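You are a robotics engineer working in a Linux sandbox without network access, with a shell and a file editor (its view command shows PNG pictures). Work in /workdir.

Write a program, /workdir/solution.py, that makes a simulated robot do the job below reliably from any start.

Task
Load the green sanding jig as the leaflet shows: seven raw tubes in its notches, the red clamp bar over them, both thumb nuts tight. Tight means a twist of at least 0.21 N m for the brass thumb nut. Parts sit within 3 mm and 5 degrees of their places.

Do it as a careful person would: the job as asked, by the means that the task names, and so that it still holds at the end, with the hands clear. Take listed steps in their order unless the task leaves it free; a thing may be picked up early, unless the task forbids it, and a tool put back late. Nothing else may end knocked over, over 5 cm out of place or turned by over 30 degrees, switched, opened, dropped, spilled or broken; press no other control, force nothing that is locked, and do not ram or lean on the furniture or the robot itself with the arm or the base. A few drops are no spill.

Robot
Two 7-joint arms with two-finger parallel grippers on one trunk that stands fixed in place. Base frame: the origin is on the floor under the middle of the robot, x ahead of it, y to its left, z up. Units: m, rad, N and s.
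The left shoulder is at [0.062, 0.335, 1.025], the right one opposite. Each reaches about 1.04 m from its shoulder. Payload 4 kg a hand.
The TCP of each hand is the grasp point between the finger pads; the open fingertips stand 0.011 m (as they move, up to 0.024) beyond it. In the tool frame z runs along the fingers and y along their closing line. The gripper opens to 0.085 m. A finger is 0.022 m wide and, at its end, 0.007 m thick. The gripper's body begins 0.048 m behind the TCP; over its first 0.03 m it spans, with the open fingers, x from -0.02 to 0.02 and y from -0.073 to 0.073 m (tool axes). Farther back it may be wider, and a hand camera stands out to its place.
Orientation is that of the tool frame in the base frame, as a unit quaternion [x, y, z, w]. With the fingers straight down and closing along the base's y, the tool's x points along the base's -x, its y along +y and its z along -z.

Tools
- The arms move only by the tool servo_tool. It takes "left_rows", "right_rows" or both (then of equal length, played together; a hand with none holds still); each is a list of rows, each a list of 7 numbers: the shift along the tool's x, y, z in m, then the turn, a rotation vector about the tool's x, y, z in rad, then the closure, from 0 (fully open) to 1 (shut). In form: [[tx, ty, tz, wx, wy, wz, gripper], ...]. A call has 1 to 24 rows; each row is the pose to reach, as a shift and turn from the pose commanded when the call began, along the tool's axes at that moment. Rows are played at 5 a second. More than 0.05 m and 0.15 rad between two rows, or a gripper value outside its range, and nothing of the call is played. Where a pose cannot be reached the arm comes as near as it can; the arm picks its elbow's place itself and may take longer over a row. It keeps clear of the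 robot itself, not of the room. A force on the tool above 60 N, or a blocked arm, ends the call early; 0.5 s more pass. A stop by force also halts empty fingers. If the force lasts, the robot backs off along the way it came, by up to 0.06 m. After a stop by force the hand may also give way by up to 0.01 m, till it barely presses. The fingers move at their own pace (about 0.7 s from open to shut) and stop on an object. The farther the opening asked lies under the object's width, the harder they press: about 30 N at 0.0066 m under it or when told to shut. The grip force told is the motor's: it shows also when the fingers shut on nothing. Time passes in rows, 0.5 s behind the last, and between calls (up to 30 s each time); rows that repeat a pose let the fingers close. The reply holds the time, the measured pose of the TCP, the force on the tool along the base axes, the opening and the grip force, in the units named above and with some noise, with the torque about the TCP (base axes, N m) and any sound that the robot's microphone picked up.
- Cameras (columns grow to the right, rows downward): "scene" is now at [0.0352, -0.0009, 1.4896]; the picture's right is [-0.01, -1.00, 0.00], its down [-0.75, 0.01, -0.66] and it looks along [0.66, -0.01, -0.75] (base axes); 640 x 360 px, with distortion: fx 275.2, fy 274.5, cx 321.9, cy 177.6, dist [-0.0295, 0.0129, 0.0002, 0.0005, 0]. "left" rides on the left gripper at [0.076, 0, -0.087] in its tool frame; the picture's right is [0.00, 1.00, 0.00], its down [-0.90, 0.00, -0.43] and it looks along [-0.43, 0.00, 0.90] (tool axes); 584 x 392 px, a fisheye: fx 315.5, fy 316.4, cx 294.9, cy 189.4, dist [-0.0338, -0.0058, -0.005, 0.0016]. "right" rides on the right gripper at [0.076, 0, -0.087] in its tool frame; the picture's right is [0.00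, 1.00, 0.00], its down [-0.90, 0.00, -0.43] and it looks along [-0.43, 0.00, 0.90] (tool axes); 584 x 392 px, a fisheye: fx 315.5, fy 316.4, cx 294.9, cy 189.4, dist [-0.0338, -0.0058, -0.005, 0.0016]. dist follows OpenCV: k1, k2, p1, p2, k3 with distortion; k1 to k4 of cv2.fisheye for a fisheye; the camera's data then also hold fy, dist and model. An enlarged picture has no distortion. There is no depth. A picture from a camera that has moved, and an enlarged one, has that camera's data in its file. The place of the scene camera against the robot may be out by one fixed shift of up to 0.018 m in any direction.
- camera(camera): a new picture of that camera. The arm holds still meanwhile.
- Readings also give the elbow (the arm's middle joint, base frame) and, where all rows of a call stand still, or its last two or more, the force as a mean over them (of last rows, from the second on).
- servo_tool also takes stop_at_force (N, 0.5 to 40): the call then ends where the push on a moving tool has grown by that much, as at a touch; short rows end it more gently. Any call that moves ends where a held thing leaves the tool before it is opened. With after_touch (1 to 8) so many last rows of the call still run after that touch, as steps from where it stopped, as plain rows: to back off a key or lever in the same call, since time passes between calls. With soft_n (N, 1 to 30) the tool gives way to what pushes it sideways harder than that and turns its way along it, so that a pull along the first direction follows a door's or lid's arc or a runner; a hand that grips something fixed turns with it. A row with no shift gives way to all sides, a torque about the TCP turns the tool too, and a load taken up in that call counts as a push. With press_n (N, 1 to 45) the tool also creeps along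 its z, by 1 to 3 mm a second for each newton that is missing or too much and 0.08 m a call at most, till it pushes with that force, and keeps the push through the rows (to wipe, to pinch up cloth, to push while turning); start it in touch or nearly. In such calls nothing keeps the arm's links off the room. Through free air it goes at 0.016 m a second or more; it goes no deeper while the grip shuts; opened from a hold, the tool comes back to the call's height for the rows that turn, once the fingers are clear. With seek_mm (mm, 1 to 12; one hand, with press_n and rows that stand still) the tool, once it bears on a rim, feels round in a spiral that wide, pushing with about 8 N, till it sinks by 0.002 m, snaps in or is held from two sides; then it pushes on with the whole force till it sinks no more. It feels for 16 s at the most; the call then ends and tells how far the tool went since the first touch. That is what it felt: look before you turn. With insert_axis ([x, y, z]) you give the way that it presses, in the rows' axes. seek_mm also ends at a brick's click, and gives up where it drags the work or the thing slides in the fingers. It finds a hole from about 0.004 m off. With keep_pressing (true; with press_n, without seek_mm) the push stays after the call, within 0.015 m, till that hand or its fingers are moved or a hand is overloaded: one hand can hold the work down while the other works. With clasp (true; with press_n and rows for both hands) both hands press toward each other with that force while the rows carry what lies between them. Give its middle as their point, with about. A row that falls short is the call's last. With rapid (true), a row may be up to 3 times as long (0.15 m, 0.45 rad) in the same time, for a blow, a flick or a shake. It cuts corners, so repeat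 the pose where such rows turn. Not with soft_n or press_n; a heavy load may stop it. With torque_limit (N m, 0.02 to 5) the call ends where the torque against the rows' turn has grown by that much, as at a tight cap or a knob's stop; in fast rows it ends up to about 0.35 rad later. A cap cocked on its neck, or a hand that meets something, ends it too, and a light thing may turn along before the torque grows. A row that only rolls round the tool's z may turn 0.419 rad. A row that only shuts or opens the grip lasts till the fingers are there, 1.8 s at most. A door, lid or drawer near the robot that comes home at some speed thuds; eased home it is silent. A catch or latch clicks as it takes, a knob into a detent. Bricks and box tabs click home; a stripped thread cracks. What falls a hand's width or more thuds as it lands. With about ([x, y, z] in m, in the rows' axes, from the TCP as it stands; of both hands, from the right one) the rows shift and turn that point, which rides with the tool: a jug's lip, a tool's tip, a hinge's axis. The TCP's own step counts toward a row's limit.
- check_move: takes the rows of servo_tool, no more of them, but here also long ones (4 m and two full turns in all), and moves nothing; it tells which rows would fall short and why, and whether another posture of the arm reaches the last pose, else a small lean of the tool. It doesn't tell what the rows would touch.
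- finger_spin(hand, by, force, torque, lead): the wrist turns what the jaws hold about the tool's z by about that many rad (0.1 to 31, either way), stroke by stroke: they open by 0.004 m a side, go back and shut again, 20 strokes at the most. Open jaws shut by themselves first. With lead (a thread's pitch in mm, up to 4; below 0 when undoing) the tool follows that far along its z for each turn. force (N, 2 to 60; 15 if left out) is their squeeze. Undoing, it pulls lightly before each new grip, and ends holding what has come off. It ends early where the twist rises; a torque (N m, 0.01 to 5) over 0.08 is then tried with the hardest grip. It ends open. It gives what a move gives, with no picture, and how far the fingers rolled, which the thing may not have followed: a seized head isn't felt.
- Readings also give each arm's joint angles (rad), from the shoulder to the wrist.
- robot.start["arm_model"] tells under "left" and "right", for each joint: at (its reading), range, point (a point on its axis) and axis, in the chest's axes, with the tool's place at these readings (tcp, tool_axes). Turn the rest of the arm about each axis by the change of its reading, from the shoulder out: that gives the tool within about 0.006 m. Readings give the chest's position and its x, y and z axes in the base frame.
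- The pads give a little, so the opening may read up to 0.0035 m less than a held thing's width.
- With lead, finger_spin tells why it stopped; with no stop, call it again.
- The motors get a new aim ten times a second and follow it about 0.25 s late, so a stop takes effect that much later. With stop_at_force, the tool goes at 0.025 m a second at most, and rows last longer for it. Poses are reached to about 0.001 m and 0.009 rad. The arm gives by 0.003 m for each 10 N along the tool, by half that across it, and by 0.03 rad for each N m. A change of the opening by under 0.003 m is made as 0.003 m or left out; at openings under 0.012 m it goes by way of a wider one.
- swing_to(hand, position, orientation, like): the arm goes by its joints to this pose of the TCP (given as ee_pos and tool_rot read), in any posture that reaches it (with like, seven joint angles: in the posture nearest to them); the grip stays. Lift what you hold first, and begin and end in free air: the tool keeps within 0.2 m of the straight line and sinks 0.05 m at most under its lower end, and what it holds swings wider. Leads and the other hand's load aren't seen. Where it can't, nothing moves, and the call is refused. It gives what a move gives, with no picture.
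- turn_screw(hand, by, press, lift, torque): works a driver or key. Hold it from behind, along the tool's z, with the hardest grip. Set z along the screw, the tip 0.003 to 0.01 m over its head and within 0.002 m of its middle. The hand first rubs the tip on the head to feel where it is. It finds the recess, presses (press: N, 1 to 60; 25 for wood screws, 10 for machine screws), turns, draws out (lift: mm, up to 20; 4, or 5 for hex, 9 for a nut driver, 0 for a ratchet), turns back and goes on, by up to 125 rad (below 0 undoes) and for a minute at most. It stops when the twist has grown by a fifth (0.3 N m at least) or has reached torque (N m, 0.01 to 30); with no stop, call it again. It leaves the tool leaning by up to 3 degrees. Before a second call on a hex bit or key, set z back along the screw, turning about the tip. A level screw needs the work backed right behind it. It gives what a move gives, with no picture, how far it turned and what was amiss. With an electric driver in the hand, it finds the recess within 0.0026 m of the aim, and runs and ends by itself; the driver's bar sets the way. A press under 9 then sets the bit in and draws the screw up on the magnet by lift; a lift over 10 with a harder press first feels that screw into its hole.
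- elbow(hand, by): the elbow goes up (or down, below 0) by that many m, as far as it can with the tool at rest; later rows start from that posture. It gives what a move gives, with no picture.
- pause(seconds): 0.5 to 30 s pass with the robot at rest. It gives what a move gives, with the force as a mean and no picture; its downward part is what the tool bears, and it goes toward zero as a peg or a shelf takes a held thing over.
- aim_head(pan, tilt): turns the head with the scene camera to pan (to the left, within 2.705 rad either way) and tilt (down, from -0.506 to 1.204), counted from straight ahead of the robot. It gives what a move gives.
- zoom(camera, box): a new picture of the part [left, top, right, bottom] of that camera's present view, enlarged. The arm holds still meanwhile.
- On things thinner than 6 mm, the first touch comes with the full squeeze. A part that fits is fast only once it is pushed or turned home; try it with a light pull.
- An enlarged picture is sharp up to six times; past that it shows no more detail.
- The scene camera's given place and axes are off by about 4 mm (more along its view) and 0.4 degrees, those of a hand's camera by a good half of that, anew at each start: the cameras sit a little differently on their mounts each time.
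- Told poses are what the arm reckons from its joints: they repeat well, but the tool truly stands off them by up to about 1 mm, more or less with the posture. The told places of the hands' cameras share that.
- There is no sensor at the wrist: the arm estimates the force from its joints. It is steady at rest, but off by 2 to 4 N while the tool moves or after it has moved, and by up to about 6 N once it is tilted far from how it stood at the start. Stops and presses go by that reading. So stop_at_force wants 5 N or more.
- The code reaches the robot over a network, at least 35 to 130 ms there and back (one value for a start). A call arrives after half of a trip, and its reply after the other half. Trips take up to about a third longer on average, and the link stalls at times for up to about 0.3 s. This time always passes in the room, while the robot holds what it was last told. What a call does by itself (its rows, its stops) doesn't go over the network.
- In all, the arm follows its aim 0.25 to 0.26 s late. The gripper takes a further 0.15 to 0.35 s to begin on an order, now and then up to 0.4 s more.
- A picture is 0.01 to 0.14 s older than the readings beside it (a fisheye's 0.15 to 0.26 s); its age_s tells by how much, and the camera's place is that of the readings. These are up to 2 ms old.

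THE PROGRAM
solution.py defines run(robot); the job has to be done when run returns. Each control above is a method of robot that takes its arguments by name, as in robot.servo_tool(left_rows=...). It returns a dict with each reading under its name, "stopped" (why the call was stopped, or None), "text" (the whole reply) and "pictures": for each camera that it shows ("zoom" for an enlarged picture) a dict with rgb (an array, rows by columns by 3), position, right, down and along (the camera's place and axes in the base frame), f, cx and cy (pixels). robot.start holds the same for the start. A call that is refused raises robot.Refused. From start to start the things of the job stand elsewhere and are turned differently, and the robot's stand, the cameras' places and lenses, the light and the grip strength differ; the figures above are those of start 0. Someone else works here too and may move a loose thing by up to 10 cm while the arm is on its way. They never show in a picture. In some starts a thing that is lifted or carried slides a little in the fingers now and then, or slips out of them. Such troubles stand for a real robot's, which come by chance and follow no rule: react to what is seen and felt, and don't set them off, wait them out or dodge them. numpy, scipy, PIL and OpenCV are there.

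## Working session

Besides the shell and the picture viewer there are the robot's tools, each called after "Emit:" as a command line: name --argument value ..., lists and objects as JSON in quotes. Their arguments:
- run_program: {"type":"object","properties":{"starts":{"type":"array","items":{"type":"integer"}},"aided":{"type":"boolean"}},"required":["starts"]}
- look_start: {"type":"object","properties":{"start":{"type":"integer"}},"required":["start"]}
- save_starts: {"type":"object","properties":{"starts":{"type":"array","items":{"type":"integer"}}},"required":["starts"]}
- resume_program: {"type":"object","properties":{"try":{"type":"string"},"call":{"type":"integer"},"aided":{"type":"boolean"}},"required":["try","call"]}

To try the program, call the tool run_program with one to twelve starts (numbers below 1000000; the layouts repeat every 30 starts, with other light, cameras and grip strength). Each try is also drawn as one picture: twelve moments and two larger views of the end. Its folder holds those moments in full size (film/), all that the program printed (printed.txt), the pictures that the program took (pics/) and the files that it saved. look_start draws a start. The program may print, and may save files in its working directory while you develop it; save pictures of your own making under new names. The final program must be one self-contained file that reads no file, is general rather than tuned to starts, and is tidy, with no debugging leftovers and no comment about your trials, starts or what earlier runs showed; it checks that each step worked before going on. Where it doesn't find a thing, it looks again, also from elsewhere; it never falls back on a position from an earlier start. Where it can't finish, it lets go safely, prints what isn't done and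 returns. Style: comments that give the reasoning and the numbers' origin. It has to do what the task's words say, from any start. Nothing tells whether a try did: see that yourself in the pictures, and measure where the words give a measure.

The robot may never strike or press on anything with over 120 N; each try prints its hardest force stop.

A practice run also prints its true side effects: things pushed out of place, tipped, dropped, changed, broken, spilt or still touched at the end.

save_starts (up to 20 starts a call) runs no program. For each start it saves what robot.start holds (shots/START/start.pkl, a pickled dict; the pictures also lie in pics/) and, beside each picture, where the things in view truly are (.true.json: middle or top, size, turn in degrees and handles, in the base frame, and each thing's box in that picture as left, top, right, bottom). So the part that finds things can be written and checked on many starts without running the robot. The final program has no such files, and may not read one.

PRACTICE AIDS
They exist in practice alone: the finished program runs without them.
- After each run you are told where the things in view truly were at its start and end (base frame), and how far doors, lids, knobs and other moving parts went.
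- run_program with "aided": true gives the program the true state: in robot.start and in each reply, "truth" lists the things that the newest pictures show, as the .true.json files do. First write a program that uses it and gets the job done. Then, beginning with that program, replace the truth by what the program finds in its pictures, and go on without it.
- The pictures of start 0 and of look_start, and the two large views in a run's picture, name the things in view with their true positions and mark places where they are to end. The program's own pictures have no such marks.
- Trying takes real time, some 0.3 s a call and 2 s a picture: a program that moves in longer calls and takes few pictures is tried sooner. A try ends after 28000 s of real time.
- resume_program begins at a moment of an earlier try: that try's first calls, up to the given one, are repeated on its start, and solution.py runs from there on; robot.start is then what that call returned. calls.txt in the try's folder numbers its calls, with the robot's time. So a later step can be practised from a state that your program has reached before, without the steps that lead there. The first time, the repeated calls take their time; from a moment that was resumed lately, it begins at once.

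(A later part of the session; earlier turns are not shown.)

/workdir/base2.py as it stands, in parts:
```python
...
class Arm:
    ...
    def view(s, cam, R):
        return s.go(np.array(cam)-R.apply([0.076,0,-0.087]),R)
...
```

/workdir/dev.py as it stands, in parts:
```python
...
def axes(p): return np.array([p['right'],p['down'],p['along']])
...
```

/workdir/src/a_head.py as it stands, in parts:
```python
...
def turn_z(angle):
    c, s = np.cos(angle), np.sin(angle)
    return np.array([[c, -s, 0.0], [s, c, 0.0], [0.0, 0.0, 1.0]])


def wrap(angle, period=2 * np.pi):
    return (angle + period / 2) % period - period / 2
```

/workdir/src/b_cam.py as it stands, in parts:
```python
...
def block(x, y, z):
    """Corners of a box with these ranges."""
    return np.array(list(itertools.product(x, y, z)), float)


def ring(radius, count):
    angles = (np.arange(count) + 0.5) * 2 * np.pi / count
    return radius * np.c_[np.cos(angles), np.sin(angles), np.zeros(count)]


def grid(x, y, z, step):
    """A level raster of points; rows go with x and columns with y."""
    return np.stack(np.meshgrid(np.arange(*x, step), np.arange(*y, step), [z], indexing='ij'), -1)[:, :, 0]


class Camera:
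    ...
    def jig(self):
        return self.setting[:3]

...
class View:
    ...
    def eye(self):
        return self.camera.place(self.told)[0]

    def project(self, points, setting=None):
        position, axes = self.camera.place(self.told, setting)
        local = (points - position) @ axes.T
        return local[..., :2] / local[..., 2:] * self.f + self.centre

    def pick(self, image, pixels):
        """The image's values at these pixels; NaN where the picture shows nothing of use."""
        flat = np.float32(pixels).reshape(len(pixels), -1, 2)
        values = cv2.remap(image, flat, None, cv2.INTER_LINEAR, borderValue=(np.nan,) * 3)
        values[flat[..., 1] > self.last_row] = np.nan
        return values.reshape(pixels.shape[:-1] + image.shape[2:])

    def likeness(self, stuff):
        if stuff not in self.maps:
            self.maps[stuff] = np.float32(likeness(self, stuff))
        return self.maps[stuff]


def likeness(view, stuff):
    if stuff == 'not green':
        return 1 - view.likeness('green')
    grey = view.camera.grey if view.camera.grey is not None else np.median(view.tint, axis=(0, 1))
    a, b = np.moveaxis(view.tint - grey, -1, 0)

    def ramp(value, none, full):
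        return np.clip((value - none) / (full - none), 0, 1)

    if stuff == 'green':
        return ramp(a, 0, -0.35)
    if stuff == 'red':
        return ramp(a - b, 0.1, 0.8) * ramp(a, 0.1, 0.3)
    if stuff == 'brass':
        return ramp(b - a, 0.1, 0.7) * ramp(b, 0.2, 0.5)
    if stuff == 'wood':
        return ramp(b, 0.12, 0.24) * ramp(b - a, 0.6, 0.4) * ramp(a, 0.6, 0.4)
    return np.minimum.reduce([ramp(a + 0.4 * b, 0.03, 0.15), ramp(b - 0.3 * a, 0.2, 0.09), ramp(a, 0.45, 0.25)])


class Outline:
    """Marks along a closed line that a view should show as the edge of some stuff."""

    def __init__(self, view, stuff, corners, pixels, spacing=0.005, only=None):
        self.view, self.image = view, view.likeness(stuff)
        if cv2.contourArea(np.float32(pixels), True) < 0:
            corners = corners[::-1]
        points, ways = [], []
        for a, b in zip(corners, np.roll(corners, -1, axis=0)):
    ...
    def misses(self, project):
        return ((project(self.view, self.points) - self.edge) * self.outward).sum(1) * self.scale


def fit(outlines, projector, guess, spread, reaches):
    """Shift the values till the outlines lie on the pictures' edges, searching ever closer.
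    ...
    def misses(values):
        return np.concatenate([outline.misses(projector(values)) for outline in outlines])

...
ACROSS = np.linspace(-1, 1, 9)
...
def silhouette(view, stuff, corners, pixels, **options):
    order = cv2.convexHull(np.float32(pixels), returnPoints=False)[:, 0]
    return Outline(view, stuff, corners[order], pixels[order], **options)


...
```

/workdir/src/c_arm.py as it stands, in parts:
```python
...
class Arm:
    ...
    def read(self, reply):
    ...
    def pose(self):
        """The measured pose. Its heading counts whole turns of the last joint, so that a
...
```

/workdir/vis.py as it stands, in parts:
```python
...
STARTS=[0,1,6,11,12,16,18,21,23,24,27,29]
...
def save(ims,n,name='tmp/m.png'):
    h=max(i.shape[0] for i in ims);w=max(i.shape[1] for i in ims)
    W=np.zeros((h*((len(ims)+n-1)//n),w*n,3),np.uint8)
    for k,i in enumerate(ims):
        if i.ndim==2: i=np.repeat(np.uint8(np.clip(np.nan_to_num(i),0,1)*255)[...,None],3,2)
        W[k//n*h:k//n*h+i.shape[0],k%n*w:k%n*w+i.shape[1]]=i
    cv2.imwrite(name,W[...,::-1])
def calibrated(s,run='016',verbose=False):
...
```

View /workdir/tmp/m.png

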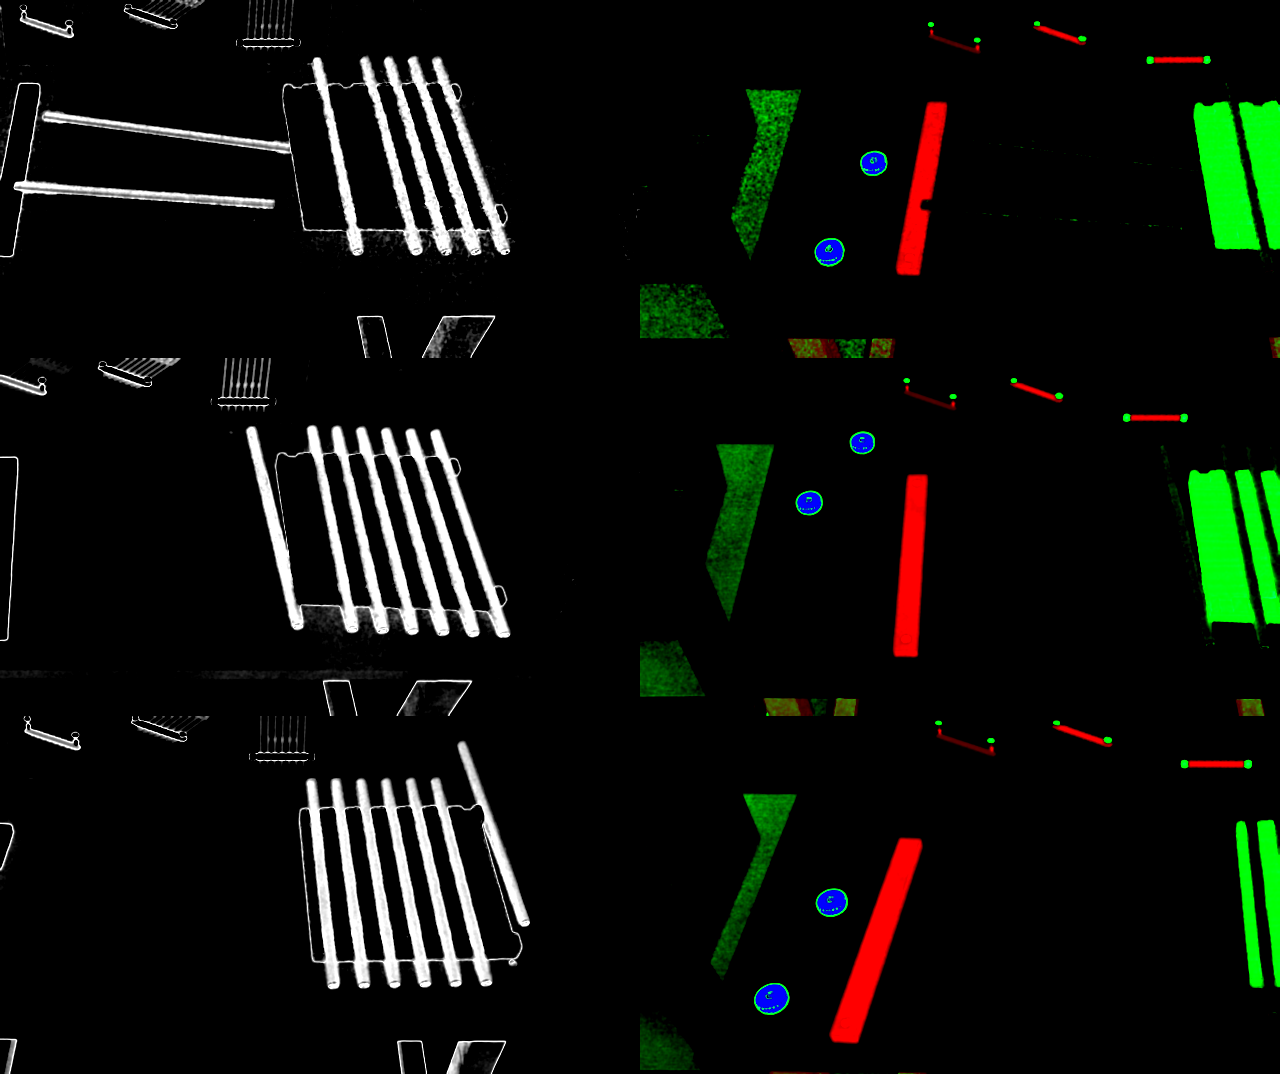

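View /workdir/tmp/m2.png

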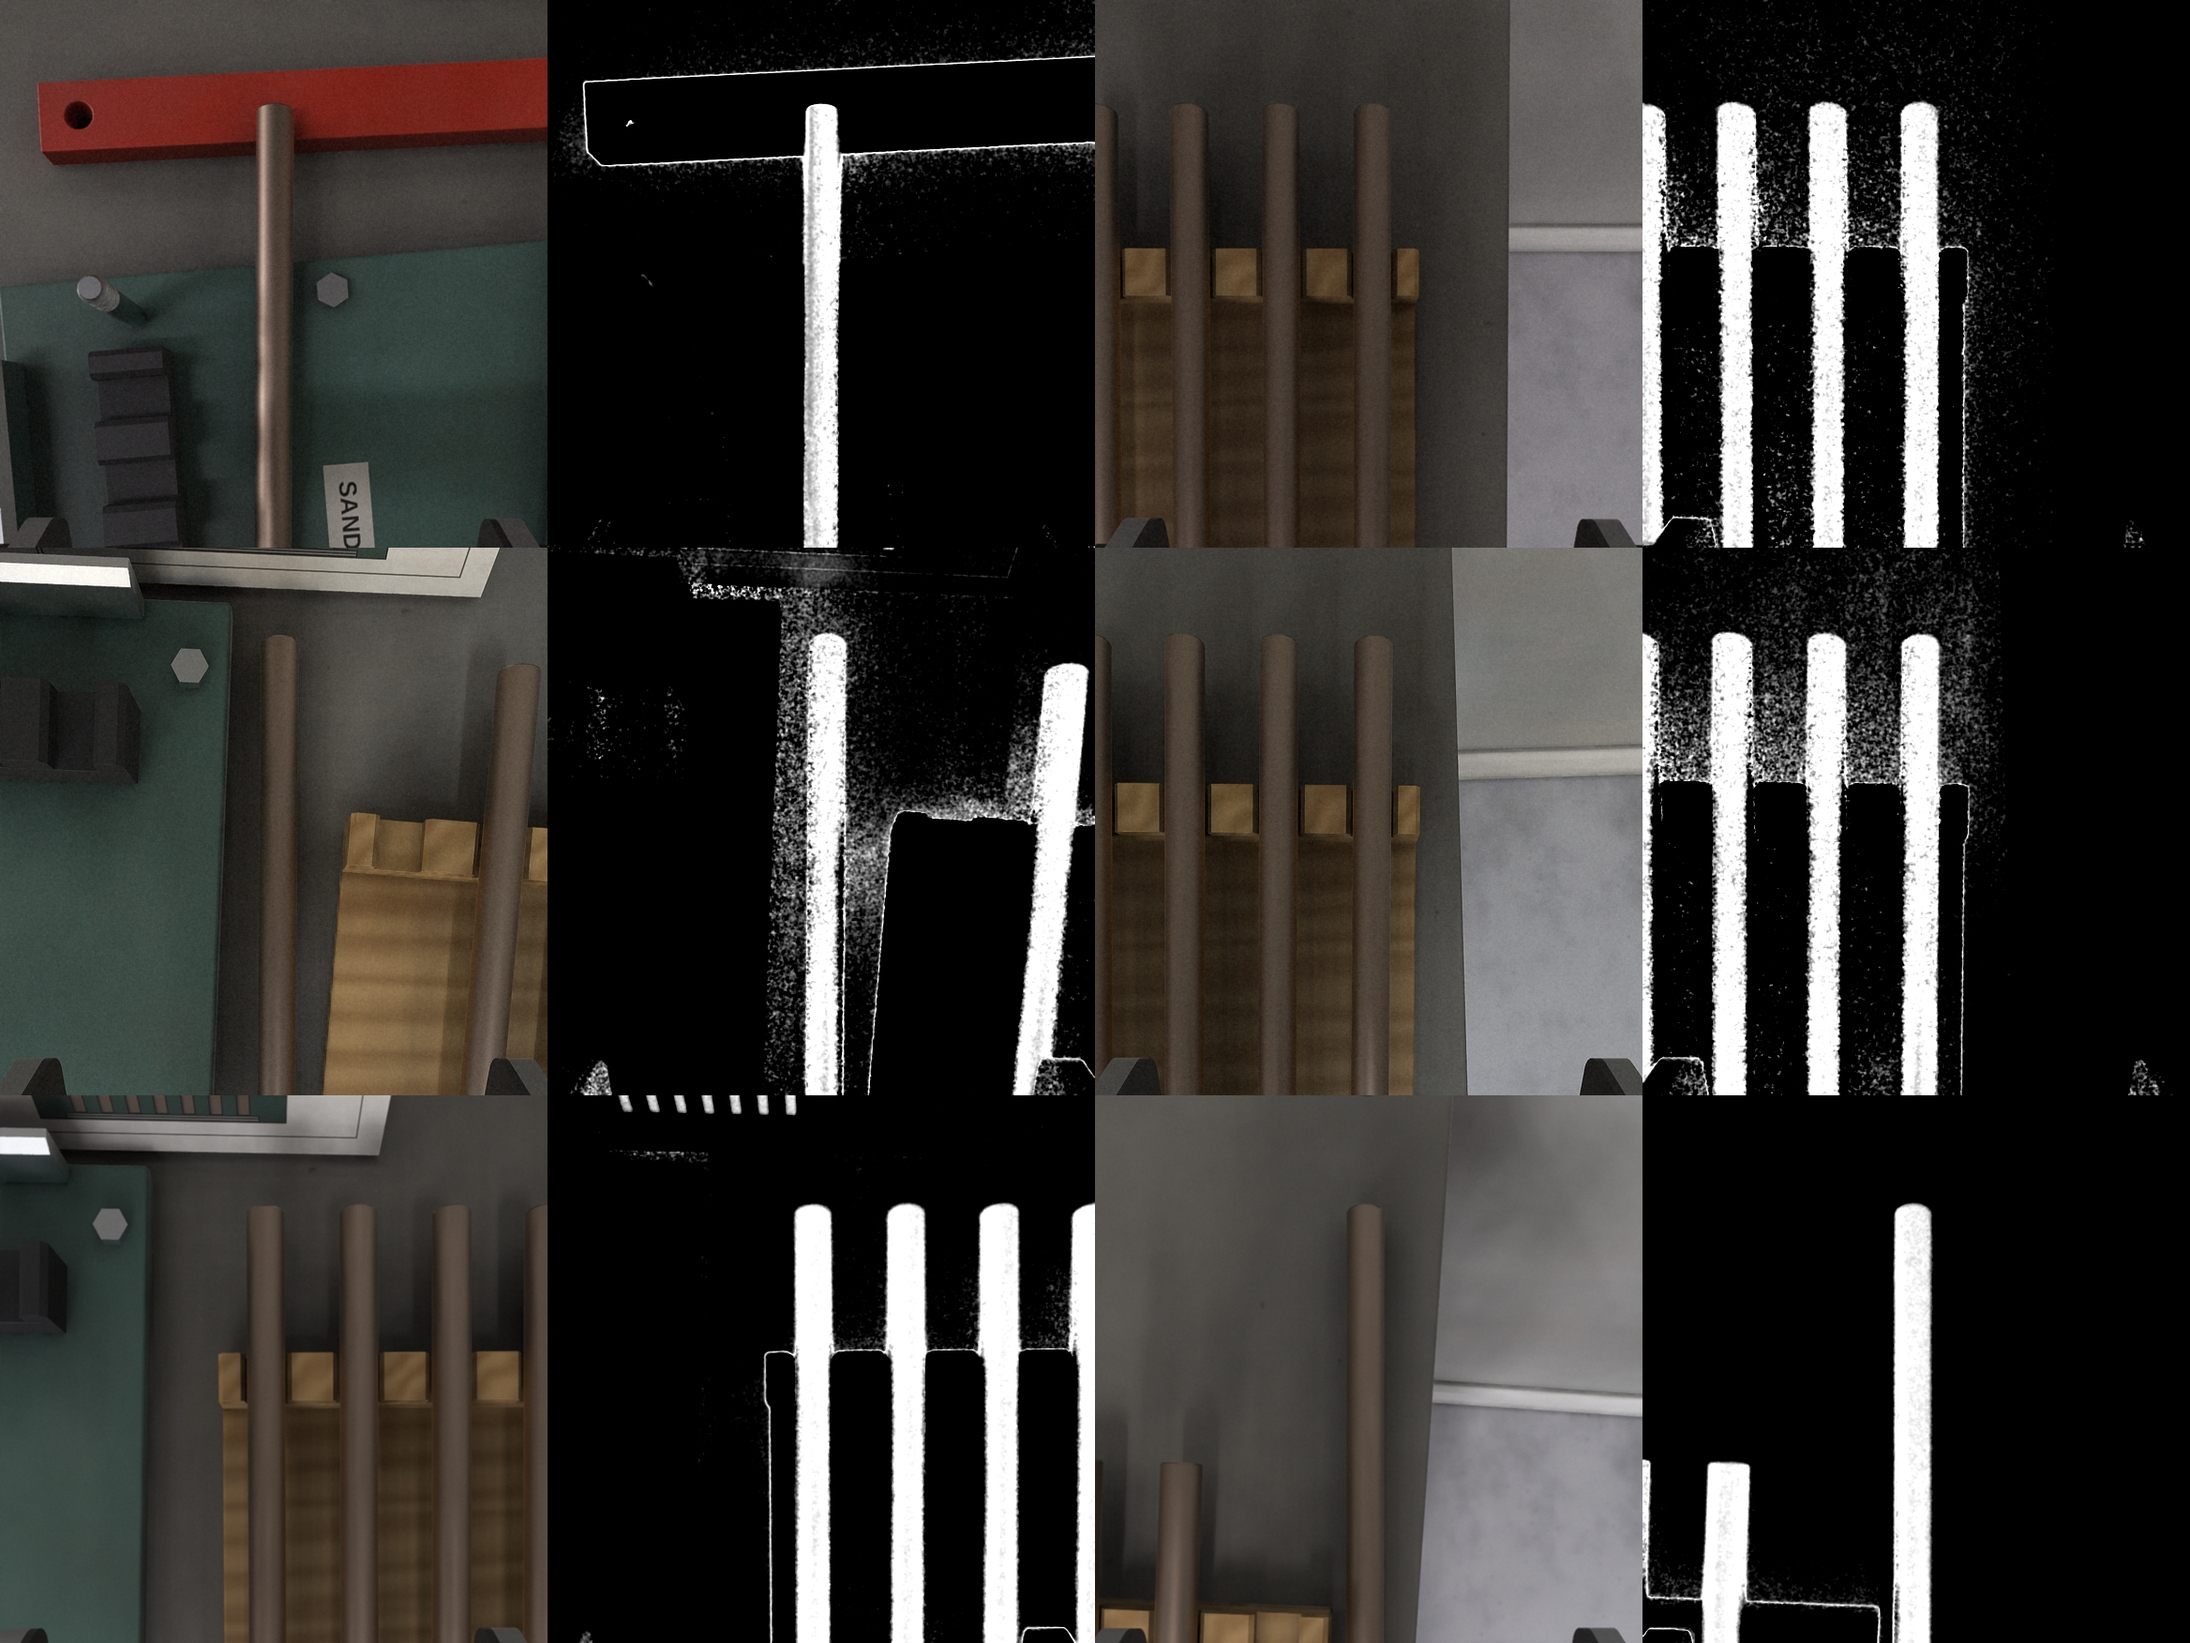

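```bash
cd /workdir && python3 - <<'E'
s=open('src/b_cam.py').read()
s=s.replace("""    return np.minimum.reduce([ramp(a + 0.4 * b, 0.03, 0.15), ramp(b - 0.3 * a, 0.2, 0.09), ramp(a, 0.45, 0.25)])
""","""    brown = np.minimum.reduce([ramp(a + 0.4 * b, 0.04, 0.16), ramp(b - 0.3 * a, 0.2, 0.09), ramp(a, 0.45, 0.25)])
    # Where wood or red borders on grey the blend looks brown too, but only in a thin line.
    return cv2.morphologyEx(cv2.medianBlur(np.float32(brown), 3), cv2.MORPH_OPEN, np.ones((4, 4)))
""".replace("np.ones((4, 4))","cv2.getStructuringElement(cv2.MORPH_ELLIPSE, (5, 5))"))
open('src/b_cam.py','w').write(s)
E
cat > src/d_things.py <<'E'


# -------------------------------------------------------------------------------- things
class Kind:
    """A sort of loose thing: its colour, half its size, and corners that span its outline."""

    def __init__(self, name, stuff, size, corners=None):
        self.name, self.stuff, self.half = name, stuff, np.array(size) / 2
        self.corners = block(*np.outer(self.half, (-1, 1))) if corners is None else corners


TUBE = Kind('tube', 'brown', (0.300, 0.0127, 0.0127),
            np.vstack([ring(0.0064, 16)[:, ::-1] + [x, 0, 0] for x in (-0.15, 0.15)]))
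BAR = Kind('bar', 'red', (0.254, 0.024, 0.012))
NUT = Kind('nut', 'brass', (0.0285, 0.0285, 0.016),
           np.vstack([ring(0.0143, 24) + [0, 0, z] for z in (-0.008, 0.008)]))
CRADLE = Kind('cradle', 'wood', (0.208, 0.218, 0.022))


class Thing:
    """A thing at a pose: x, y, z of its middle, heading and pitch of its length (jig frame)."""

    def __init__(self, kind, pose):
        self.kind, self.pose = kind, np.array(pose, float)
        self.centre, (self.heading, self.pitch) = self.pose[:3], self.pose[3:]
        self.axes = turn_z(self.heading) @ cv2.Rodrigues(np.array([0, -self.pitch, 0]))[0]

    def world(self, points):
        return points @ self.axes.T + self.centre

    def __call__(self, view, points):
        return view.project(self.world(points))

    @property
    def ends(self):
        return self.world(np.array([[-1, 0, 0], [1, 0, 0]]) * self.kind.half)

    def outlines(self, views):
        corners = self.kind.corners
        return [silhouette(view, self.kind.stuff, corners, self(view, corners), spacing=0.008) for view in views]

    def refined(self, views, spread, reaches=(0.005, 0.003, 0.002)):
        """The thing at the pose that fits the views best; its 'support' is the share of its
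        visible outline that lies on an edge there."""
        outlines = self.outlines(views)
        thing = Thing(self.kind, fit(outlines, lambda pose: Thing(self.kind, pose), self.pose, spread, reaches))
        good = np.concatenate([o.strength * (np.abs(o.misses(thing)) < 0.0015) for o in outlines])
        thing.seen = sum(outline.seen.sum() for outline in outlines)
        thing.support = good.sum() / (thing.seen + 1)
        return thing


def plan_view(views, stuff, z):
    """The stuff as seen from straight above, taking all of it to lie at this height."""
    points = grid((-0.40, 0.34), (-0.50, 0.42), z, CELL)
    layers = np.array([view.pick(view.likeness(stuff), view.project(points)) for view in views])
    image = np.nansum(layers, 0) / np.maximum(np.isfinite(layers).sum(0), 1)
    x, y = points[..., 0], points[..., 1]
    image[(x > 0.2) & (np.abs(y) < 0.26)] = 0          # the leaflet's drawings
    image[(x < -0.26) | (y > 0.37) | (y < -0.44)] = 0  # beside the bench: its red legs, the shelf
    return points, np.float32(image)


CELL = 0.002


def spot(views, kind, z, least):
    """Places where a rectangle of the kind's size is filled with its colour and its
    surroundings are not, best first."""
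    points, image = plan_view(views, kind.stuff, z)
    size = np.int32(kind.half[1::-1] / CELL) * 2 + 1
    wider = size + 6
    side = int(np.hypot(*image.shape))
    hits = []
    for heading in [0] if kind is NUT else np.radians(np.arange(-90, 90, 1.5)):
        c, s = np.cos(heading), np.sin(heading)
        to_image = np.array([[c, s, 0], [-s, c, 0]])
        to_image[:, 2] = np.array(image.shape[::-1]) / 2 - to_image[:, :2] @ [side / 2, side / 2]
        turned = cv2.warpAffine(image, to_image, (side, side), flags=cv2.INTER_LINEAR | cv2.WARP_INVERSE_MAP)
        inside = cv2.blur(turned, size)
        around = (cv2.blur(turned, wider) * wider.prod() - inside * size.prod()) / (wider.prod() - size.prod())
        score = inside - around / 2
        for row, column in np.argwhere((score > least) & (score == cv2.dilate(score, np.ones((5, 5))))):
            place = points[0, 0] + np.r_[(to_image @ [column, row, 1])[::-1], 0] * CELL
            hits.append((score[row, column], Thing(kind, [*place, heading, 0])))
    things = []
    for score, thing in sorted(hits, key=lambda hit: -hit[0]):
        spine = thing.world(np.outer(ACROSS, [kind.half[0], 0, 0]))
        taken = [(np.abs((spine - other.centre) @ other.axes) < kind.half + 0.003).all(1) for other in things]
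        if np.mean(np.any(taken, axis=0)) < 0.4:
            thing.score = score
            things.append(thing)
    return things
E
cat >> vis.py <<'E'
KN={'raw tube':TUBE,'red clamp bar':BAR,'brass thumb nut':NUT,'long wooden cradle':CRADLE}
def true_things(truth,jig):
    out=[]
    for t in truth:
        if t['name'] in KN:
            c=np.array(t['centre'])-[jig[0],jig[1],0.74]
            if c[1]<0.4 and c[2]>-0.01: out.append(Thing(KN[t['name']],[*c,np.radians(t['yaw']),0]))
    return out
def diff(a,b):
    d=(a.centre-b.centre)@(b.axes if a.kind is not NUT else np.eye(3))
    return np.r_[d,wrap(a.heading-b.heading,np.pi) if a.kind is not NUT else 0,a.pitch]*1000
E
cat > t9.py <<'E'
exec(open('vis.py').read())
for s in STARTS:
    D,cams,V=calibrated(s); T=true_things(D['truth'],D['jig'])
    line=f'{s}'; t0=time.time()
    for kind,z in((TUBE,0.022),(BAR,0.006),(NUT,0.008),(CRADLE,0.011)):
        F=spot(V[2:4],kind,z,0.2)
        line+=f' | {kind.name} {sum(t.kind is kind for t in T)} '+' '.join('%.2f'%f.score for f in F)
    print(line,'%.1fs'%(time.time()-t0))
E
python3 t9.py
```

```text
0 | tube 7 0.79 0.79 0.78 0.78 0.77 0.77 0.76 0.39 0.27 0.26 0.25 0.25 0.24 0.24 0.23 0.23 0.23 0.23 0.22 0.22 0.21 0.21 0.21 0.20 0.20 | bar 1 0.86 0.24 0.24 0.21 | nut 2 0.77 0.77 | cradle 1 0.57 0.24 0.22 1.6s
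1 | tube 7 0.71 0.71 0.70 0.69 0.68 0.66 0.42 0.41 0.39 0.22 0.22 0.21 | bar 1 0.83 0.26 0.25 | nut 2 0.77 0.76 | cradle 1 0.60 0.24 1.3s
6 | tube 7 0.73 0.71 0.70 0.70 0.67 0.65 0.41 0.39 0.23 0.22 0.22 0.22 0.20 | bar 1 0.88 0.25 0.24 | nut 2 0.77 0.76 | cradle 1 0.66 0.24 1.3s
11 | tube 7 0.81 0.80 0.80 0.79 0.77 0.76 0.53 0.39 0.36 0.24 0.23 0.22 0.21 0.21 0.21 0.21 0.20 | bar 1 0.77 0.29 0.28 0.27 0.25 | nut 2 0.79 0.78 | cradle 1 0.61 0.21 1.4s
12 | tube 7 0.74 0.74 0.73 0.73 0.72 0.69 0.57 0.42 0.24 0.23 0.23 0.23 0.23 0.21 0.21 0.20 0.20 | bar 1 0.82 0.27 0.25 0.23 0.21 | nut 2 0.79 0.76 | cradle 1 0.60 0.25 0.25 1.3s
16 | tube 7 0.74 0.73 0.73 0.73 0.72 0.72 0.64 0.40 0.37 0.23 0.23 0.22 0.20 | bar 1 0.85 0.28 0.27 0.21 0.20 | nut 2 0.77 0.76 | cradle 1 0.56 0.29 0.22 1.3s
18 | tube 7 0.79 0.79 0.79 0.77 0.76 0.75 0.64 0.39 0.37 0.25 0.24 0.24 0.23 0.21 0.21 0.21 0.21 0.20 0.20 0.20 | bar 1 0.82 0.25 0.23 0.23 | nut 2 0.76 0.76 | cradle 1 0.63 0.27 0.25 1.4s
21 | tube 7 0.79 0.78 0.75 0.73 0.72 0.46 0.42 0.38 0.22 0.22 0.21 0.21 0.21 0.21 0.21 0.20 | bar 1 0.84 0.25 0.24 0.24 | nut 2 0.74 0.72 | cradle 1 0.67 0.24 0.21 1.3s
23 | tube 7 0.71 0.71 0.71 0.70 0.67 0.45 0.41 0.28 0.22 0.22 0.21 | bar 1 0.82 0.26 0.26 0.25 0.22 | nut 2 0.72 0.70 | cradle 1 0.65 0.31 0.23 1.3s
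24 | tube 7 0.80 0.78 0.77 0.76 0.75 0.75 0.74 0.41 0.26 0.25 0.24 0.24 0.23 0.23 0.23 0.22 0.21 0.21 0.21 0.21 0.20 0.20 0.20 0.20 | bar 1 0.88 0.25 0.24 0.21 | nut 2 0.75 0.74 | cradle 1 0.63 0.28 0.24 1.4s
27 | tube 7 0.81 0.81 0.80 0.80 0.80 0.79 0.79 0.42 0.39 0.25 0.24 0.23 0.23 0.22 0.21 0.21 0.21 0.21 0.21 0.20 0.20 | bar 1 0.87 0.27 0.26 | nut 2 0.76 0.75 | cradle 1 0.63 0.30 0.22 1.4s
29 | tube 7 0.75 0.74 0.74 0.72 0.68 0.67 0.55 0.41 0.24 0.22 0.22 0.22 0.22 0.20 0.20 | bar 1 0.80 0.27 0.27 0.26 0.25 | nut 2 0.78 0.78 | cradle 0 0.66 0.30 0.26 1.4s
```

```bash
cd /workdir && sed -i 's|score = inside - around / 2|score = inside - around|' src/d_things.py && python3 t9.py && cat > t8.py <<'E'
exec(open('vis.py').read())
ims=[]
for s in (1,6,23):
    D,cams,V=calibrated(s)
    ims+= [V[2].rgb,V[2].likeness('brown')]
save(ims,2)
E
python3 t8.py
```

```text
0 | tube 7 0.75 0.75 0.75 0.74 0.73 0.73 0.72 0.26 | bar 1 0.81 | nut 2 0.75 0.74 | cradle 1 0.48 0.20 1.3s
1 | tube 7 0.69 0.69 0.68 0.67 0.65 0.60 0.40 0.29 0.26 | bar 1 0.77 | nut 2 0.74 0.73 | cradle 1 0.52 0.20 1.3s
6 | tube 7 0.71 0.69 0.68 0.68 0.62 0.61 0.39 0.27 0.25 | bar 1 0.83 | nut 2 0.74 0.70 | cradle 1 0.57 1.3s
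11 | tube 7 0.80 0.79 0.78 0.77 0.75 0.71 0.48 0.27 0.24 | bar 1 0.63 | nut 2 0.75 0.74 | cradle 1 0.52 1.3s
12 | tube 7 0.71 0.71 0.71 0.70 0.69 0.64 0.54 0.33 | bar 1 0.71 | nut 2 0.75 0.70 | cradle 1 0.52 0.22 0.21 1.5s
16 | tube 7 0.72 0.71 0.71 0.70 0.70 0.70 0.61 0.28 0.25 | bar 1 0.73 | nut 2 0.75 0.72 | cradle 1 0.48 0.24 1.7s
18 | tube 7 0.76 0.75 0.74 0.73 0.72 0.72 0.62 0.28 0.25 | bar 1 0.77 | nut 2 0.73 0.72 | cradle 1 0.54 0.23 1.7s
21 | tube 7 0.76 0.75 0.73 0.70 0.69 0.44 0.39 0.26 | bar 1 0.77 | nut 2 0.71 0.68 | cradle 1 0.58 1.5s
23 | tube 7 0.68 0.68 0.67 0.67 0.63 0.43 0.29 0.23 | bar 1 0.74 0.23 | nut 2 0.68 0.64 | cradle 1 0.56 0.27 1.3s
24 | tube 7 0.77 0.74 0.73 0.72 0.72 0.71 0.70 0.29 | bar 1 0.83 | nut 2 0.70 0.68 | cradle 1 0.53 0.23 1.3s
27 | tube 7 0.80 0.79 0.78 0.78 0.77 0.75 0.73 0.29 0.26 | bar 1 0.78 | nut 2 0.73 0.70 | cradle 1 0.54 0.25 1.3s
29 | tube 7 0.73 0.71 0.71 0.69 0.67 0.62 0.53 0.31 | bar 1 0.69 | nut 2 0.74 0.72 | cradle 0 0.57 0.25 0.22 1.3s
```

View /workdir/tmp/m.png

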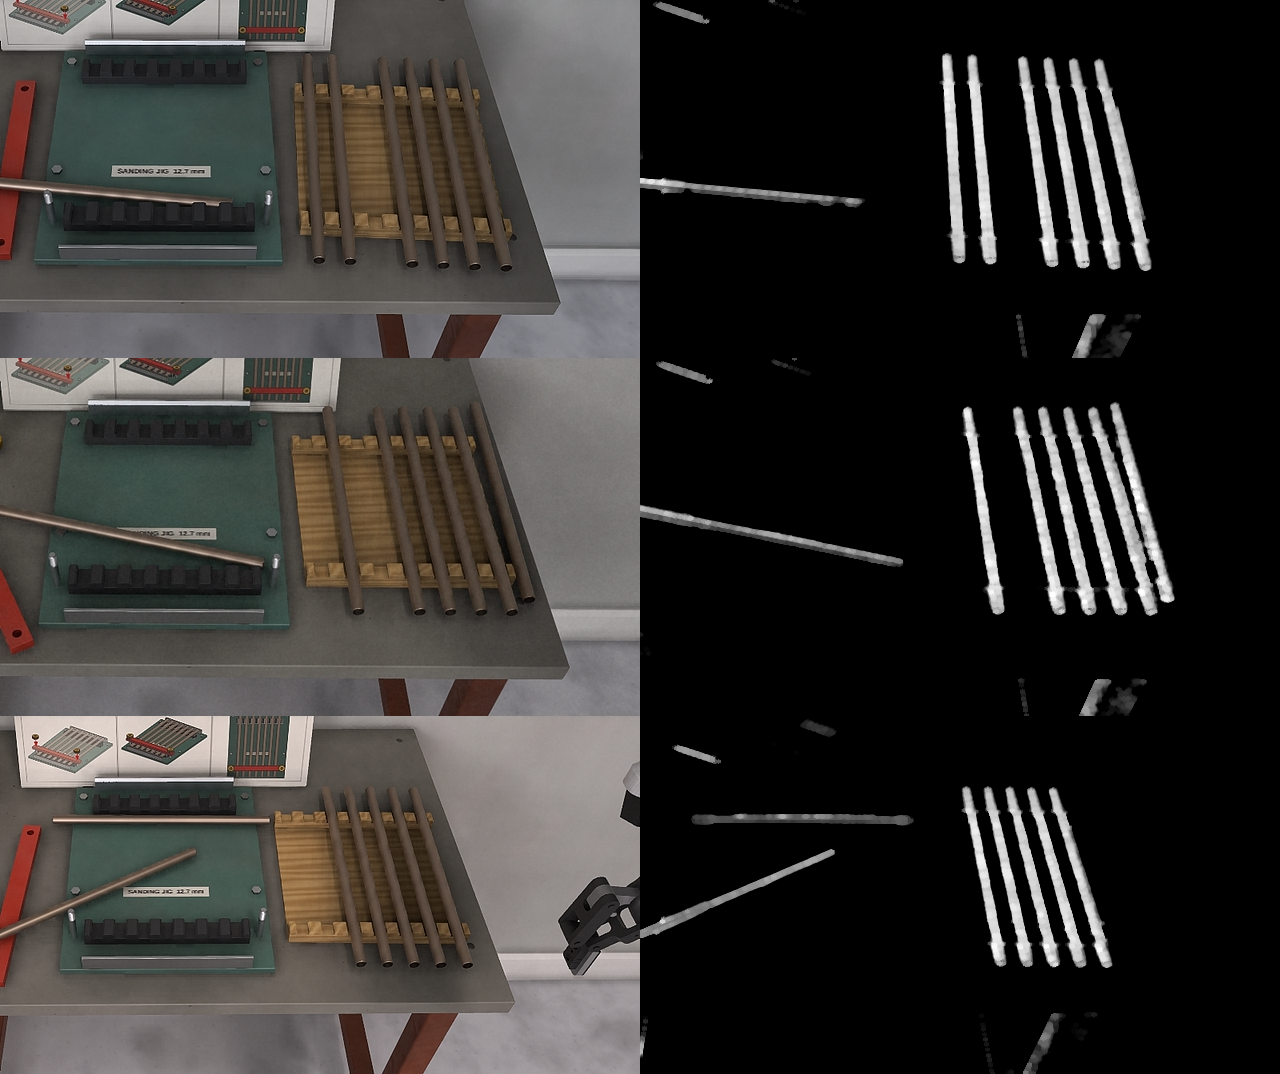

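```bash
cd /workdir && python3 - <<'E'
s=open('src/b_cam.py').read()
old=s[s.index("    brown = np.minimum.reduce"):s.index("class Outline")]
s=s.replace(old,"""    shine = np.clip(np.exp(view.log[..., 1] - np.median(view.log[..., 1])), 1, 2)
    brown = np.minimum.reduce([ramp((a + 0.4 * b) * shine, 0.04, 0.16), ramp(b - 0.3 * a, 0.2, 0.09), ramp(a, 0.45, 0.25)])
    # Where wood or red borders on grey the blend looks brown too, but only in a thin line.
    return cv2.morphologyEx(cv2.medianBlur(np.float32(brown), 3), cv2.MORPH_OPEN, np.ones((3, 3)))


""")
open('src/b_cam.py','w').write(s)
s=open('src/d_things.py').read()
s=s.replace("""    image[(x > 0.2) & (np.abs(y) < 0.26)] = 0          # the leaflet's drawings
""","")
old=s[s.index("    things = []\n"):]
s=s.replace(old,"""    things = []
    for score, thing in sorted(hits, key=lambda hit: -hit[0]):
        cells = (thing.world(block(kind.half[0] * np.linspace(-1, 1, 31), kind.half[1] * ACROSS[2:7], (0,))) - points[0, 0]) / CELL
        thing.score = cv2.remap(image, *np.float32(cells.T[1::-1]), cv2.INTER_LINEAR).mean()
        if thing.score > least:
            things.append(thing)
            near = (np.abs((points - thing.centre) @ thing.axes) < kind.half + 0.004).all(-1)
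            image[near] = 0                    # what one thing explains does not count again
    return things
""")
open('src/d_things.py','w').write(s)
E
sed -i 's/F=spot(V\[2:4\],kind,z,0.2)/F=spot(V[2:4],kind,z,0.15)/' t9.py; python3 t9.py; python3 t8.py
```

```text
0 | tube 7 0.97 0.97 0.97 0.96 0.96 0.96 0.94 0.53 0.17 | bar 1 0.97 0.25 | nut 2 0.94 0.96 | cradle 1 0.64 1.8s
1 | tube 7 0.88 0.87 0.86 0.84 0.83 0.78 0.80 0.55 0.18 | bar 1 0.92 0.24 | nut 2 0.89 0.89 | cradle 1 0.67 1.6s
6 | tube 7 0.85 0.89 0.86 0.88 0.83 0.83 0.82 0.55 0.18 | bar 1 0.98 0.25 | nut 2 0.92 0.93 | cradle 1 0.72 1.6s
11 | tube 7 0.97 0.94 0.96 0.96 0.94 0.94 0.91 0.52 0.17 | bar 1 0.89 0.29 | nut 2 0.91 0.94 | cradle 1 0.67 1.5s
12 | tube 7 0.90 0.90 0.91 0.92 0.90 0.84 0.85 0.53 0.31 | bar 1 0.92 0.28 | nut 2 0.93 0.94 | cradle 1 0.66 1.5s
16 | tube 7 0.90 0.88 0.89 0.90 0.88 0.87 0.79 0.55 0.32 | bar 1 0.98 0.28 | nut 2 0.90 0.90 | cradle 1 0.62 0.19 1.6s
18 | tube 7 0.98 0.98 0.98 0.97 0.96 0.97 0.85 0.53 0.17 | bar 1 0.91 0.27 | nut 2 0.91 0.92 | cradle 1 0.71 1.7s
21 | tube 7 0.95 0.93 0.92 0.93 0.90 0.91 0.89 0.52 | bar 1 0.95 0.27 | nut 2 0.86 0.87 | cradle 1 0.74 1.7s
23 | tube 7 0.86 0.88 0.88 0.89 0.83 0.77 0.77 0.55 | bar 1 0.92 0.27 | nut 2 0.86 0.85 | cradle 1 0.72 1.5s
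24 | tube 7 0.95 0.96 0.96 0.95 0.96 0.95 0.95 0.54 | bar 1 0.98 0.26 | nut 2 0.90 0.90 | cradle 1 0.72 1.6s
27 | tube 7 0.98 0.97 0.97 0.98 0.98 0.95 0.95 0.56 0.18 | bar 1 0.98 0.27 | nut 2 0.90 0.91 | cradle 1 0.69 1.9s
29 | tube 7 0.93 0.91 0.93 0.90 0.91 0.89 0.86 0.51 0.26 | bar 1 0.91 | nut 2 0.93 0.94 | cradle 0 0.72 0.16 2.0s
```

View /workdir/tmp/m.png

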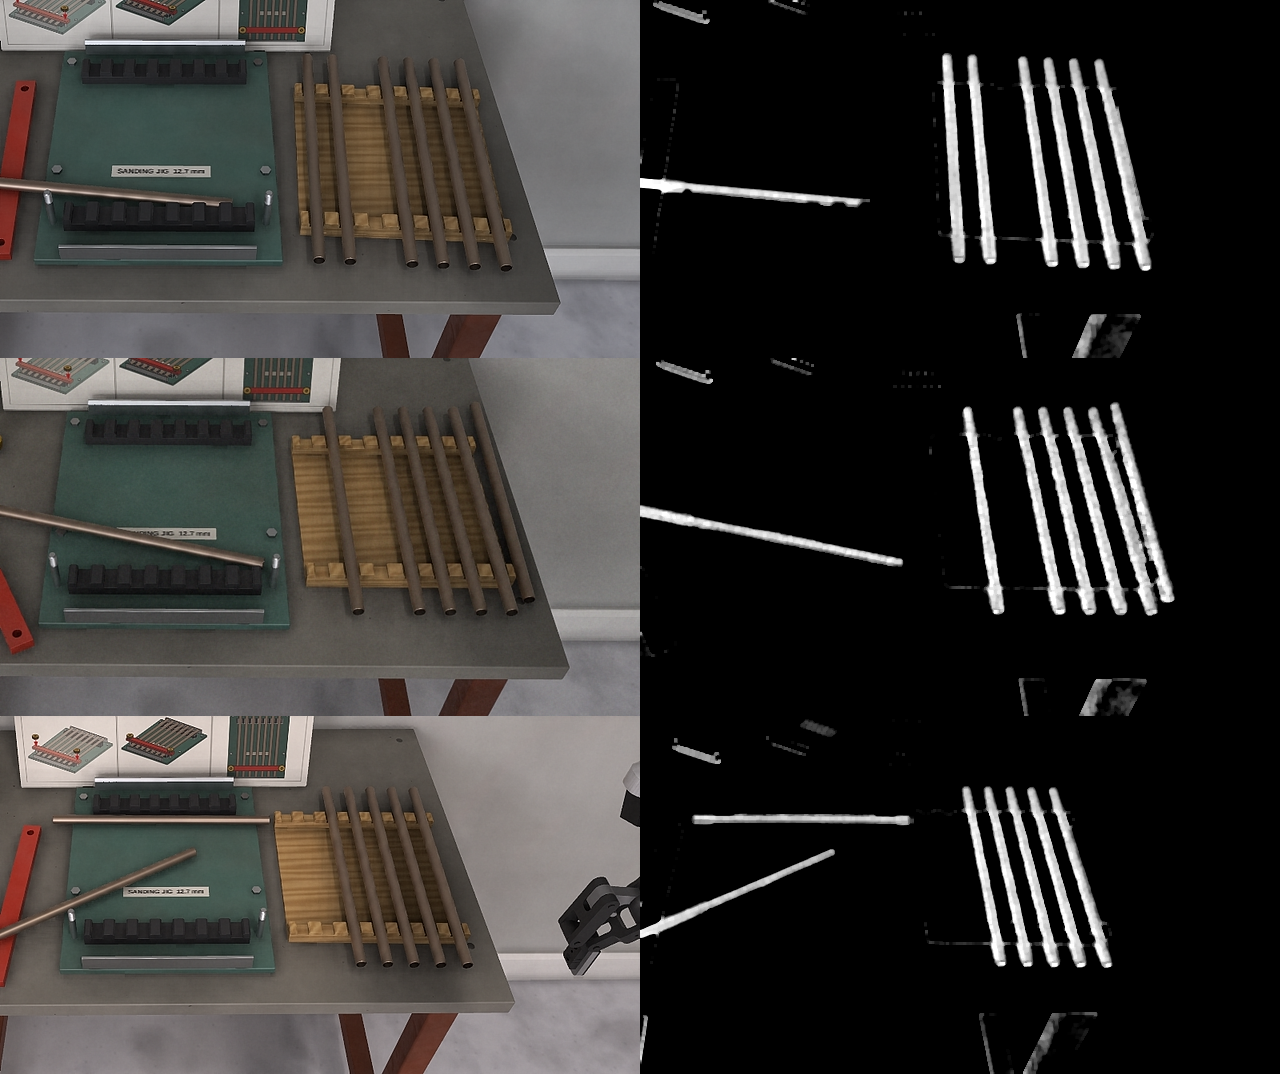

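```bash
cd /workdir && python3 - <<'E'
s=open('src/d_things.py').read()
s=s.replace("""    image[(x < -0.26)""","""    image[(x > 0.2) & (np.abs(y) < 0.235)] = 0         # the leaflet's drawings
    image[(x < -0.26)""")
s=s.replace("np.argwhere((score > least) &","np.argwhere((score > least / 2) &")
s=s.replace("CRADLE = Kind('cradle', 'wood', (0.208, 0.218, 0.022))","CRADLE = Kind('cradle', 'wood', (0.208, 0.218, 0.008))")
s+='''

def slid(thing, eye, z):
    """The thing moved along its line of sight to this height."""
    sight = thing.centre - eye
    return Thing(thing.kind, [*(eye + sight * (z - eye[2]) / sight[2]), *thing.pose[3:]])


def find_things(views):
    """Everything that the head camera's views show on the bench."""
    eye = views[0].eye
    things = [cradle.refined(views, [0.01, 0.01, 1e-4, 0.03, 1e-4], (0.012, 0.006, 0.003))
              for cradle in spot(views, CRADLE, CRADLE.half[2], 0.45)[:1]]
    for kind, most in ((TUBE, 7), (BAR, 1), (NUT, 2)):
        for thing in spot(views, kind, 0.02, 0.5)[:most]:
            thing = slid(thing, eye, kind.half[2] + floor_under(thing, things))
            turns = [1e-4, 1e-4] if kind is NUT else [0.03, 0.02]
            things.append(thing.refined(views, [0.01, 0.01, 1e-4] + turns, (0.008, 0.004, 0.002)))
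    return things


def floor_under(thing, others):
    """The height of what the thing most likely rests on."""
    for other in others:
        if other.kind is CRADLE and (np.abs((thing.centre - other.centre) @ other.axes)[:2] < 0.105).all():
            return 0.0157
    if (np.abs(thing.centre[:2]) < [0.158, 0.128]).all():
        return 0.0217 if np.abs(thing.ends[:, 1]).max() < 0.1 else 0.010
    return 0.0
'''
open('src/d_things.py','w').write(s)
E
cat > t9.py <<'E'
exec(open('vis.py').read())
E={}
for s in STARTS:
    D,cams,V=calibrated(s); T=true_things(D['truth'],D['jig'])
    t0=time.time(); F=find_things(V[2:4])
    print(s,len(F),len(T),'%.1fs'%(time.time()-t0),'support',np.array([f.support for f in F]))
    for f in F:
        c=[t for t in T if t.kind is f.kind]
        if not c: continue
        t=min(c,key=lambda t:np.linalg.norm(t.centre-f.centre)); d=diff(f,t)
        key=f.kind.name+('x' if f.kind is TUBE and abs(t.centre[2]-0.022)>0.001 else '')
        E.setdefault(key,[]).append(d)
        if key=='tubex': print('    ',t.pose*[1000,1000,1000,57.3,1],d)
for k,v in E.items(): print(k,len(v),np.mean(v,0),np.std(v,0),np.abs(v).max(0))
E
python3 t9.py
```

```text
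0 11 11 2.0s support [0.48 0.97 0.86 0.86 0.87 0.84 0.81 0.9  0.99 0.45 0.52]
1 11 11 2.4s support [0.55 0.99 0.98 0.95 0.99 0.88 0.54 0.61 0.96 0.61 0.42]
     [-75.    72.    18.   -96.01   0.  ] [ -0.1    0.06  -1.65 -10.07   0.75]
6 11 11 2.3s support [0.58 0.92 0.94 0.94 0.9  0.46 0.91 0.68 0.99 0.39 0.58]
     [ -51.     42.     19.   -103.01    0.  ] [-1.5   3.01 -2.65 -5.19  0.94]
     [  27.   -384.      6.    178.01    0.  ] [ -0.08  -0.7    0.35   1.12 -11.65]
11 11 11 2.0s support [0.57 0.98 0.99 0.91 0.96 0.95 0.58 0.67 0.8  0.32 0.32]
     [ 48.    86.    18.   -74.01   0.  ] [-0.11  3.33 -1.65  9.83 -3.54]
12 11 11 1.8s support [0.57 0.97 0.94 0.98 0.96 0.97 0.47 0.89 0.95 0.52 0.55]
     [  4.  52.  19. -60.   0.] [ -0.73   2.07  -2.65 -10.77 -14.24]
16 11 11 1.8s support [0.58 0.97 0.98 0.97 0.99 0.98 0.97 0.86 0.99 0.32 0.35]
     [  78. -385.    6.    4.    0.] [-13.63   7.88  16.05 -20.88 -36.34]
18 11 11 1.8s support [0.55 0.73 0.91 0.82 0.76 0.82 0.69 0.56 0.94 0.58 0.58]
     [-35.  70.  17. -46.   0.] [  0.38   2.49  -0.65  21.55 -17.71]
21 11 11 1.7s support [0.56 0.63 0.87 0.84 0.77 0.76 0.52 0.75 0.96 0.61 0.58]
     [30.    3.   16.   79.01  0.  ] [ 0.41  1.28  0.35  9.61 -1.4 ]
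     [-68.    27.    17.    85.01   0.  ] [ 7.45 -1.05 -0.65 -5.13 -2.75]
23 11 11 1.7s support [0.55 0.93 0.94 0.92 0.93 0.78 0.52 0.55 0.95 0.32 0.39]
     [-50.    91.    17.   120.01   0.  ] [ -0.02  -2.79  -0.65  16.16 -23.3 ]
     [ 85.     5.    16.   -91.01   0.  ] [ 0.54  1.59  0.35 16.41 -2.97]
24 11 11 1.7s support [0.43 0.92 0.72 0.76 0.74 0.68 0.66 0.72 0.99 0.58 0.58]
     [  -3. -149.    6.    2.    0.] [  0.98  -0.45   0.35  -1.83 -10.33]
27 11 11 1.7s support [0.51 0.98 0.86 0.9  0.87 0.98 0.91 0.63 0.99 0.6  0.39]
     [  53. -387.    6.   -1.    0.] [ 0.54  0.5   0.35 -5.9  -4.15]
29 11 10 2.1s support [0.6  0.99 0.98 0.96 0.95 0.53 0.76 0.85 0.94 0.32 0.32]
     [ -58.     54.     19.   -102.01    0.  ] [ -3.82   4.29  -2.65 -11.09 -11.92]
     [ -38. -147.    6.    1.    0.] [  0.77  -0.38   0.35  -6.27 -11.45]
cradle 11 [ 7.6   2.08 -7.   -0.6  -0.  ] [   3.33    7.07    0.   1493.64    0.  ] [  15.96   19.86    7.   1569.79    0.  ]
tube 69 [  1.37  -0.49  -0.18  -2.46 -11.06] [1.66 0.64 1.88 5.68 4.34] [13.7   2.49 15.65 12.1  16.97]
bar 12 [-1.07  0.52 -0.    0.67 -0.46] [6.87 0.49 0.   5.01 2.78] [23.71  1.27  0.    7.95  5.09]
nut 24 [6.87 3.34 0.   0.   0.  ] [1.23 0.97 0.   0.   0.  ] [9.7  5.12 0.   0.   0.  ]
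tubex 15 [ -0.59   1.41   0.33  -0.16 -10.  ] [ 4.13  2.52  4.35 11.81  9.81] [13.63  7.88 16.05 21.55 36.34]
```

```bash
cd /workdir && cat >> vis.py <<'E'
def crop(v,things,pt,r,k,stuff=None,size=None):
    im=np.uint8(255*(v.rgb/255.)**0.6) if stuff is None else np.repeat(np.uint8(255*v.likeness(stuff))[...,None],3,2)
    c=v.project(np.array(pt)); M=np.array([[k,0,(r-c[0])*k],[0,k,(r-c[1])*k]])
    im=cv2.warpAffine(im,M,(int(2*r*k),)*2,flags=cv2.INTER_CUBIC)
    for t,col in things:
        p=t(v,t.kind.corners)@M[:,:2].T+M[:,2]
        cv2.polylines(im,[np.int32(cv2.convexHull(np.float32(p))*16)],True,col,1,cv2.LINE_AA,4)
    return im
E
cat > t8.py <<'E'
exec(open('vis.py').read())
ims=[]
D,cams,V=calibrated(11); T=true_things(D['truth'],D['jig']); F=find_things(V[2:4])
G=[(t,(0,255,0)) for t in T]+[(t,(255,0,255)) for t in F]
n=[t for t in T if t.kind is NUT][0]; b=[t for t in T if t.kind is BAR][0]; tu=[t for t in T if t.kind is TUBE][2]; c=[t for t in T if t.kind is CRADLE][0]
for st in (0,1):
    ims+=[crop(V[3],G,n.centre,25,6.4,'brass' if st else None),crop(V[2],G,tu.ends[tu.ends[:,0].argmin()],25,6.4,'brown' if st else None),crop(V[2],G,tu.ends[tu.ends[:,0].argmax()],25,6.4,'brown' if st else None),crop(V[3],G,b.centre,110,160/110,'red' if st else None)]
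v=[v for v in V if v.tag=='brass thumb nut'][0]; n=true_things([v.thing],D['jig'])[0]
ims+=[crop(v,G[:11],n.centre,160,1),crop(v,G[:11],n.centre,160,1,'brass'),crop(V[2],G,c.world(np.array([-0.1,0.1,0])),40,4),crop(V[2],G,c.world(np.array([-0.1,-0.1,0])),40,4)]
save(ims,4)
E
python3 t8.py
```

```text
(no output)
```

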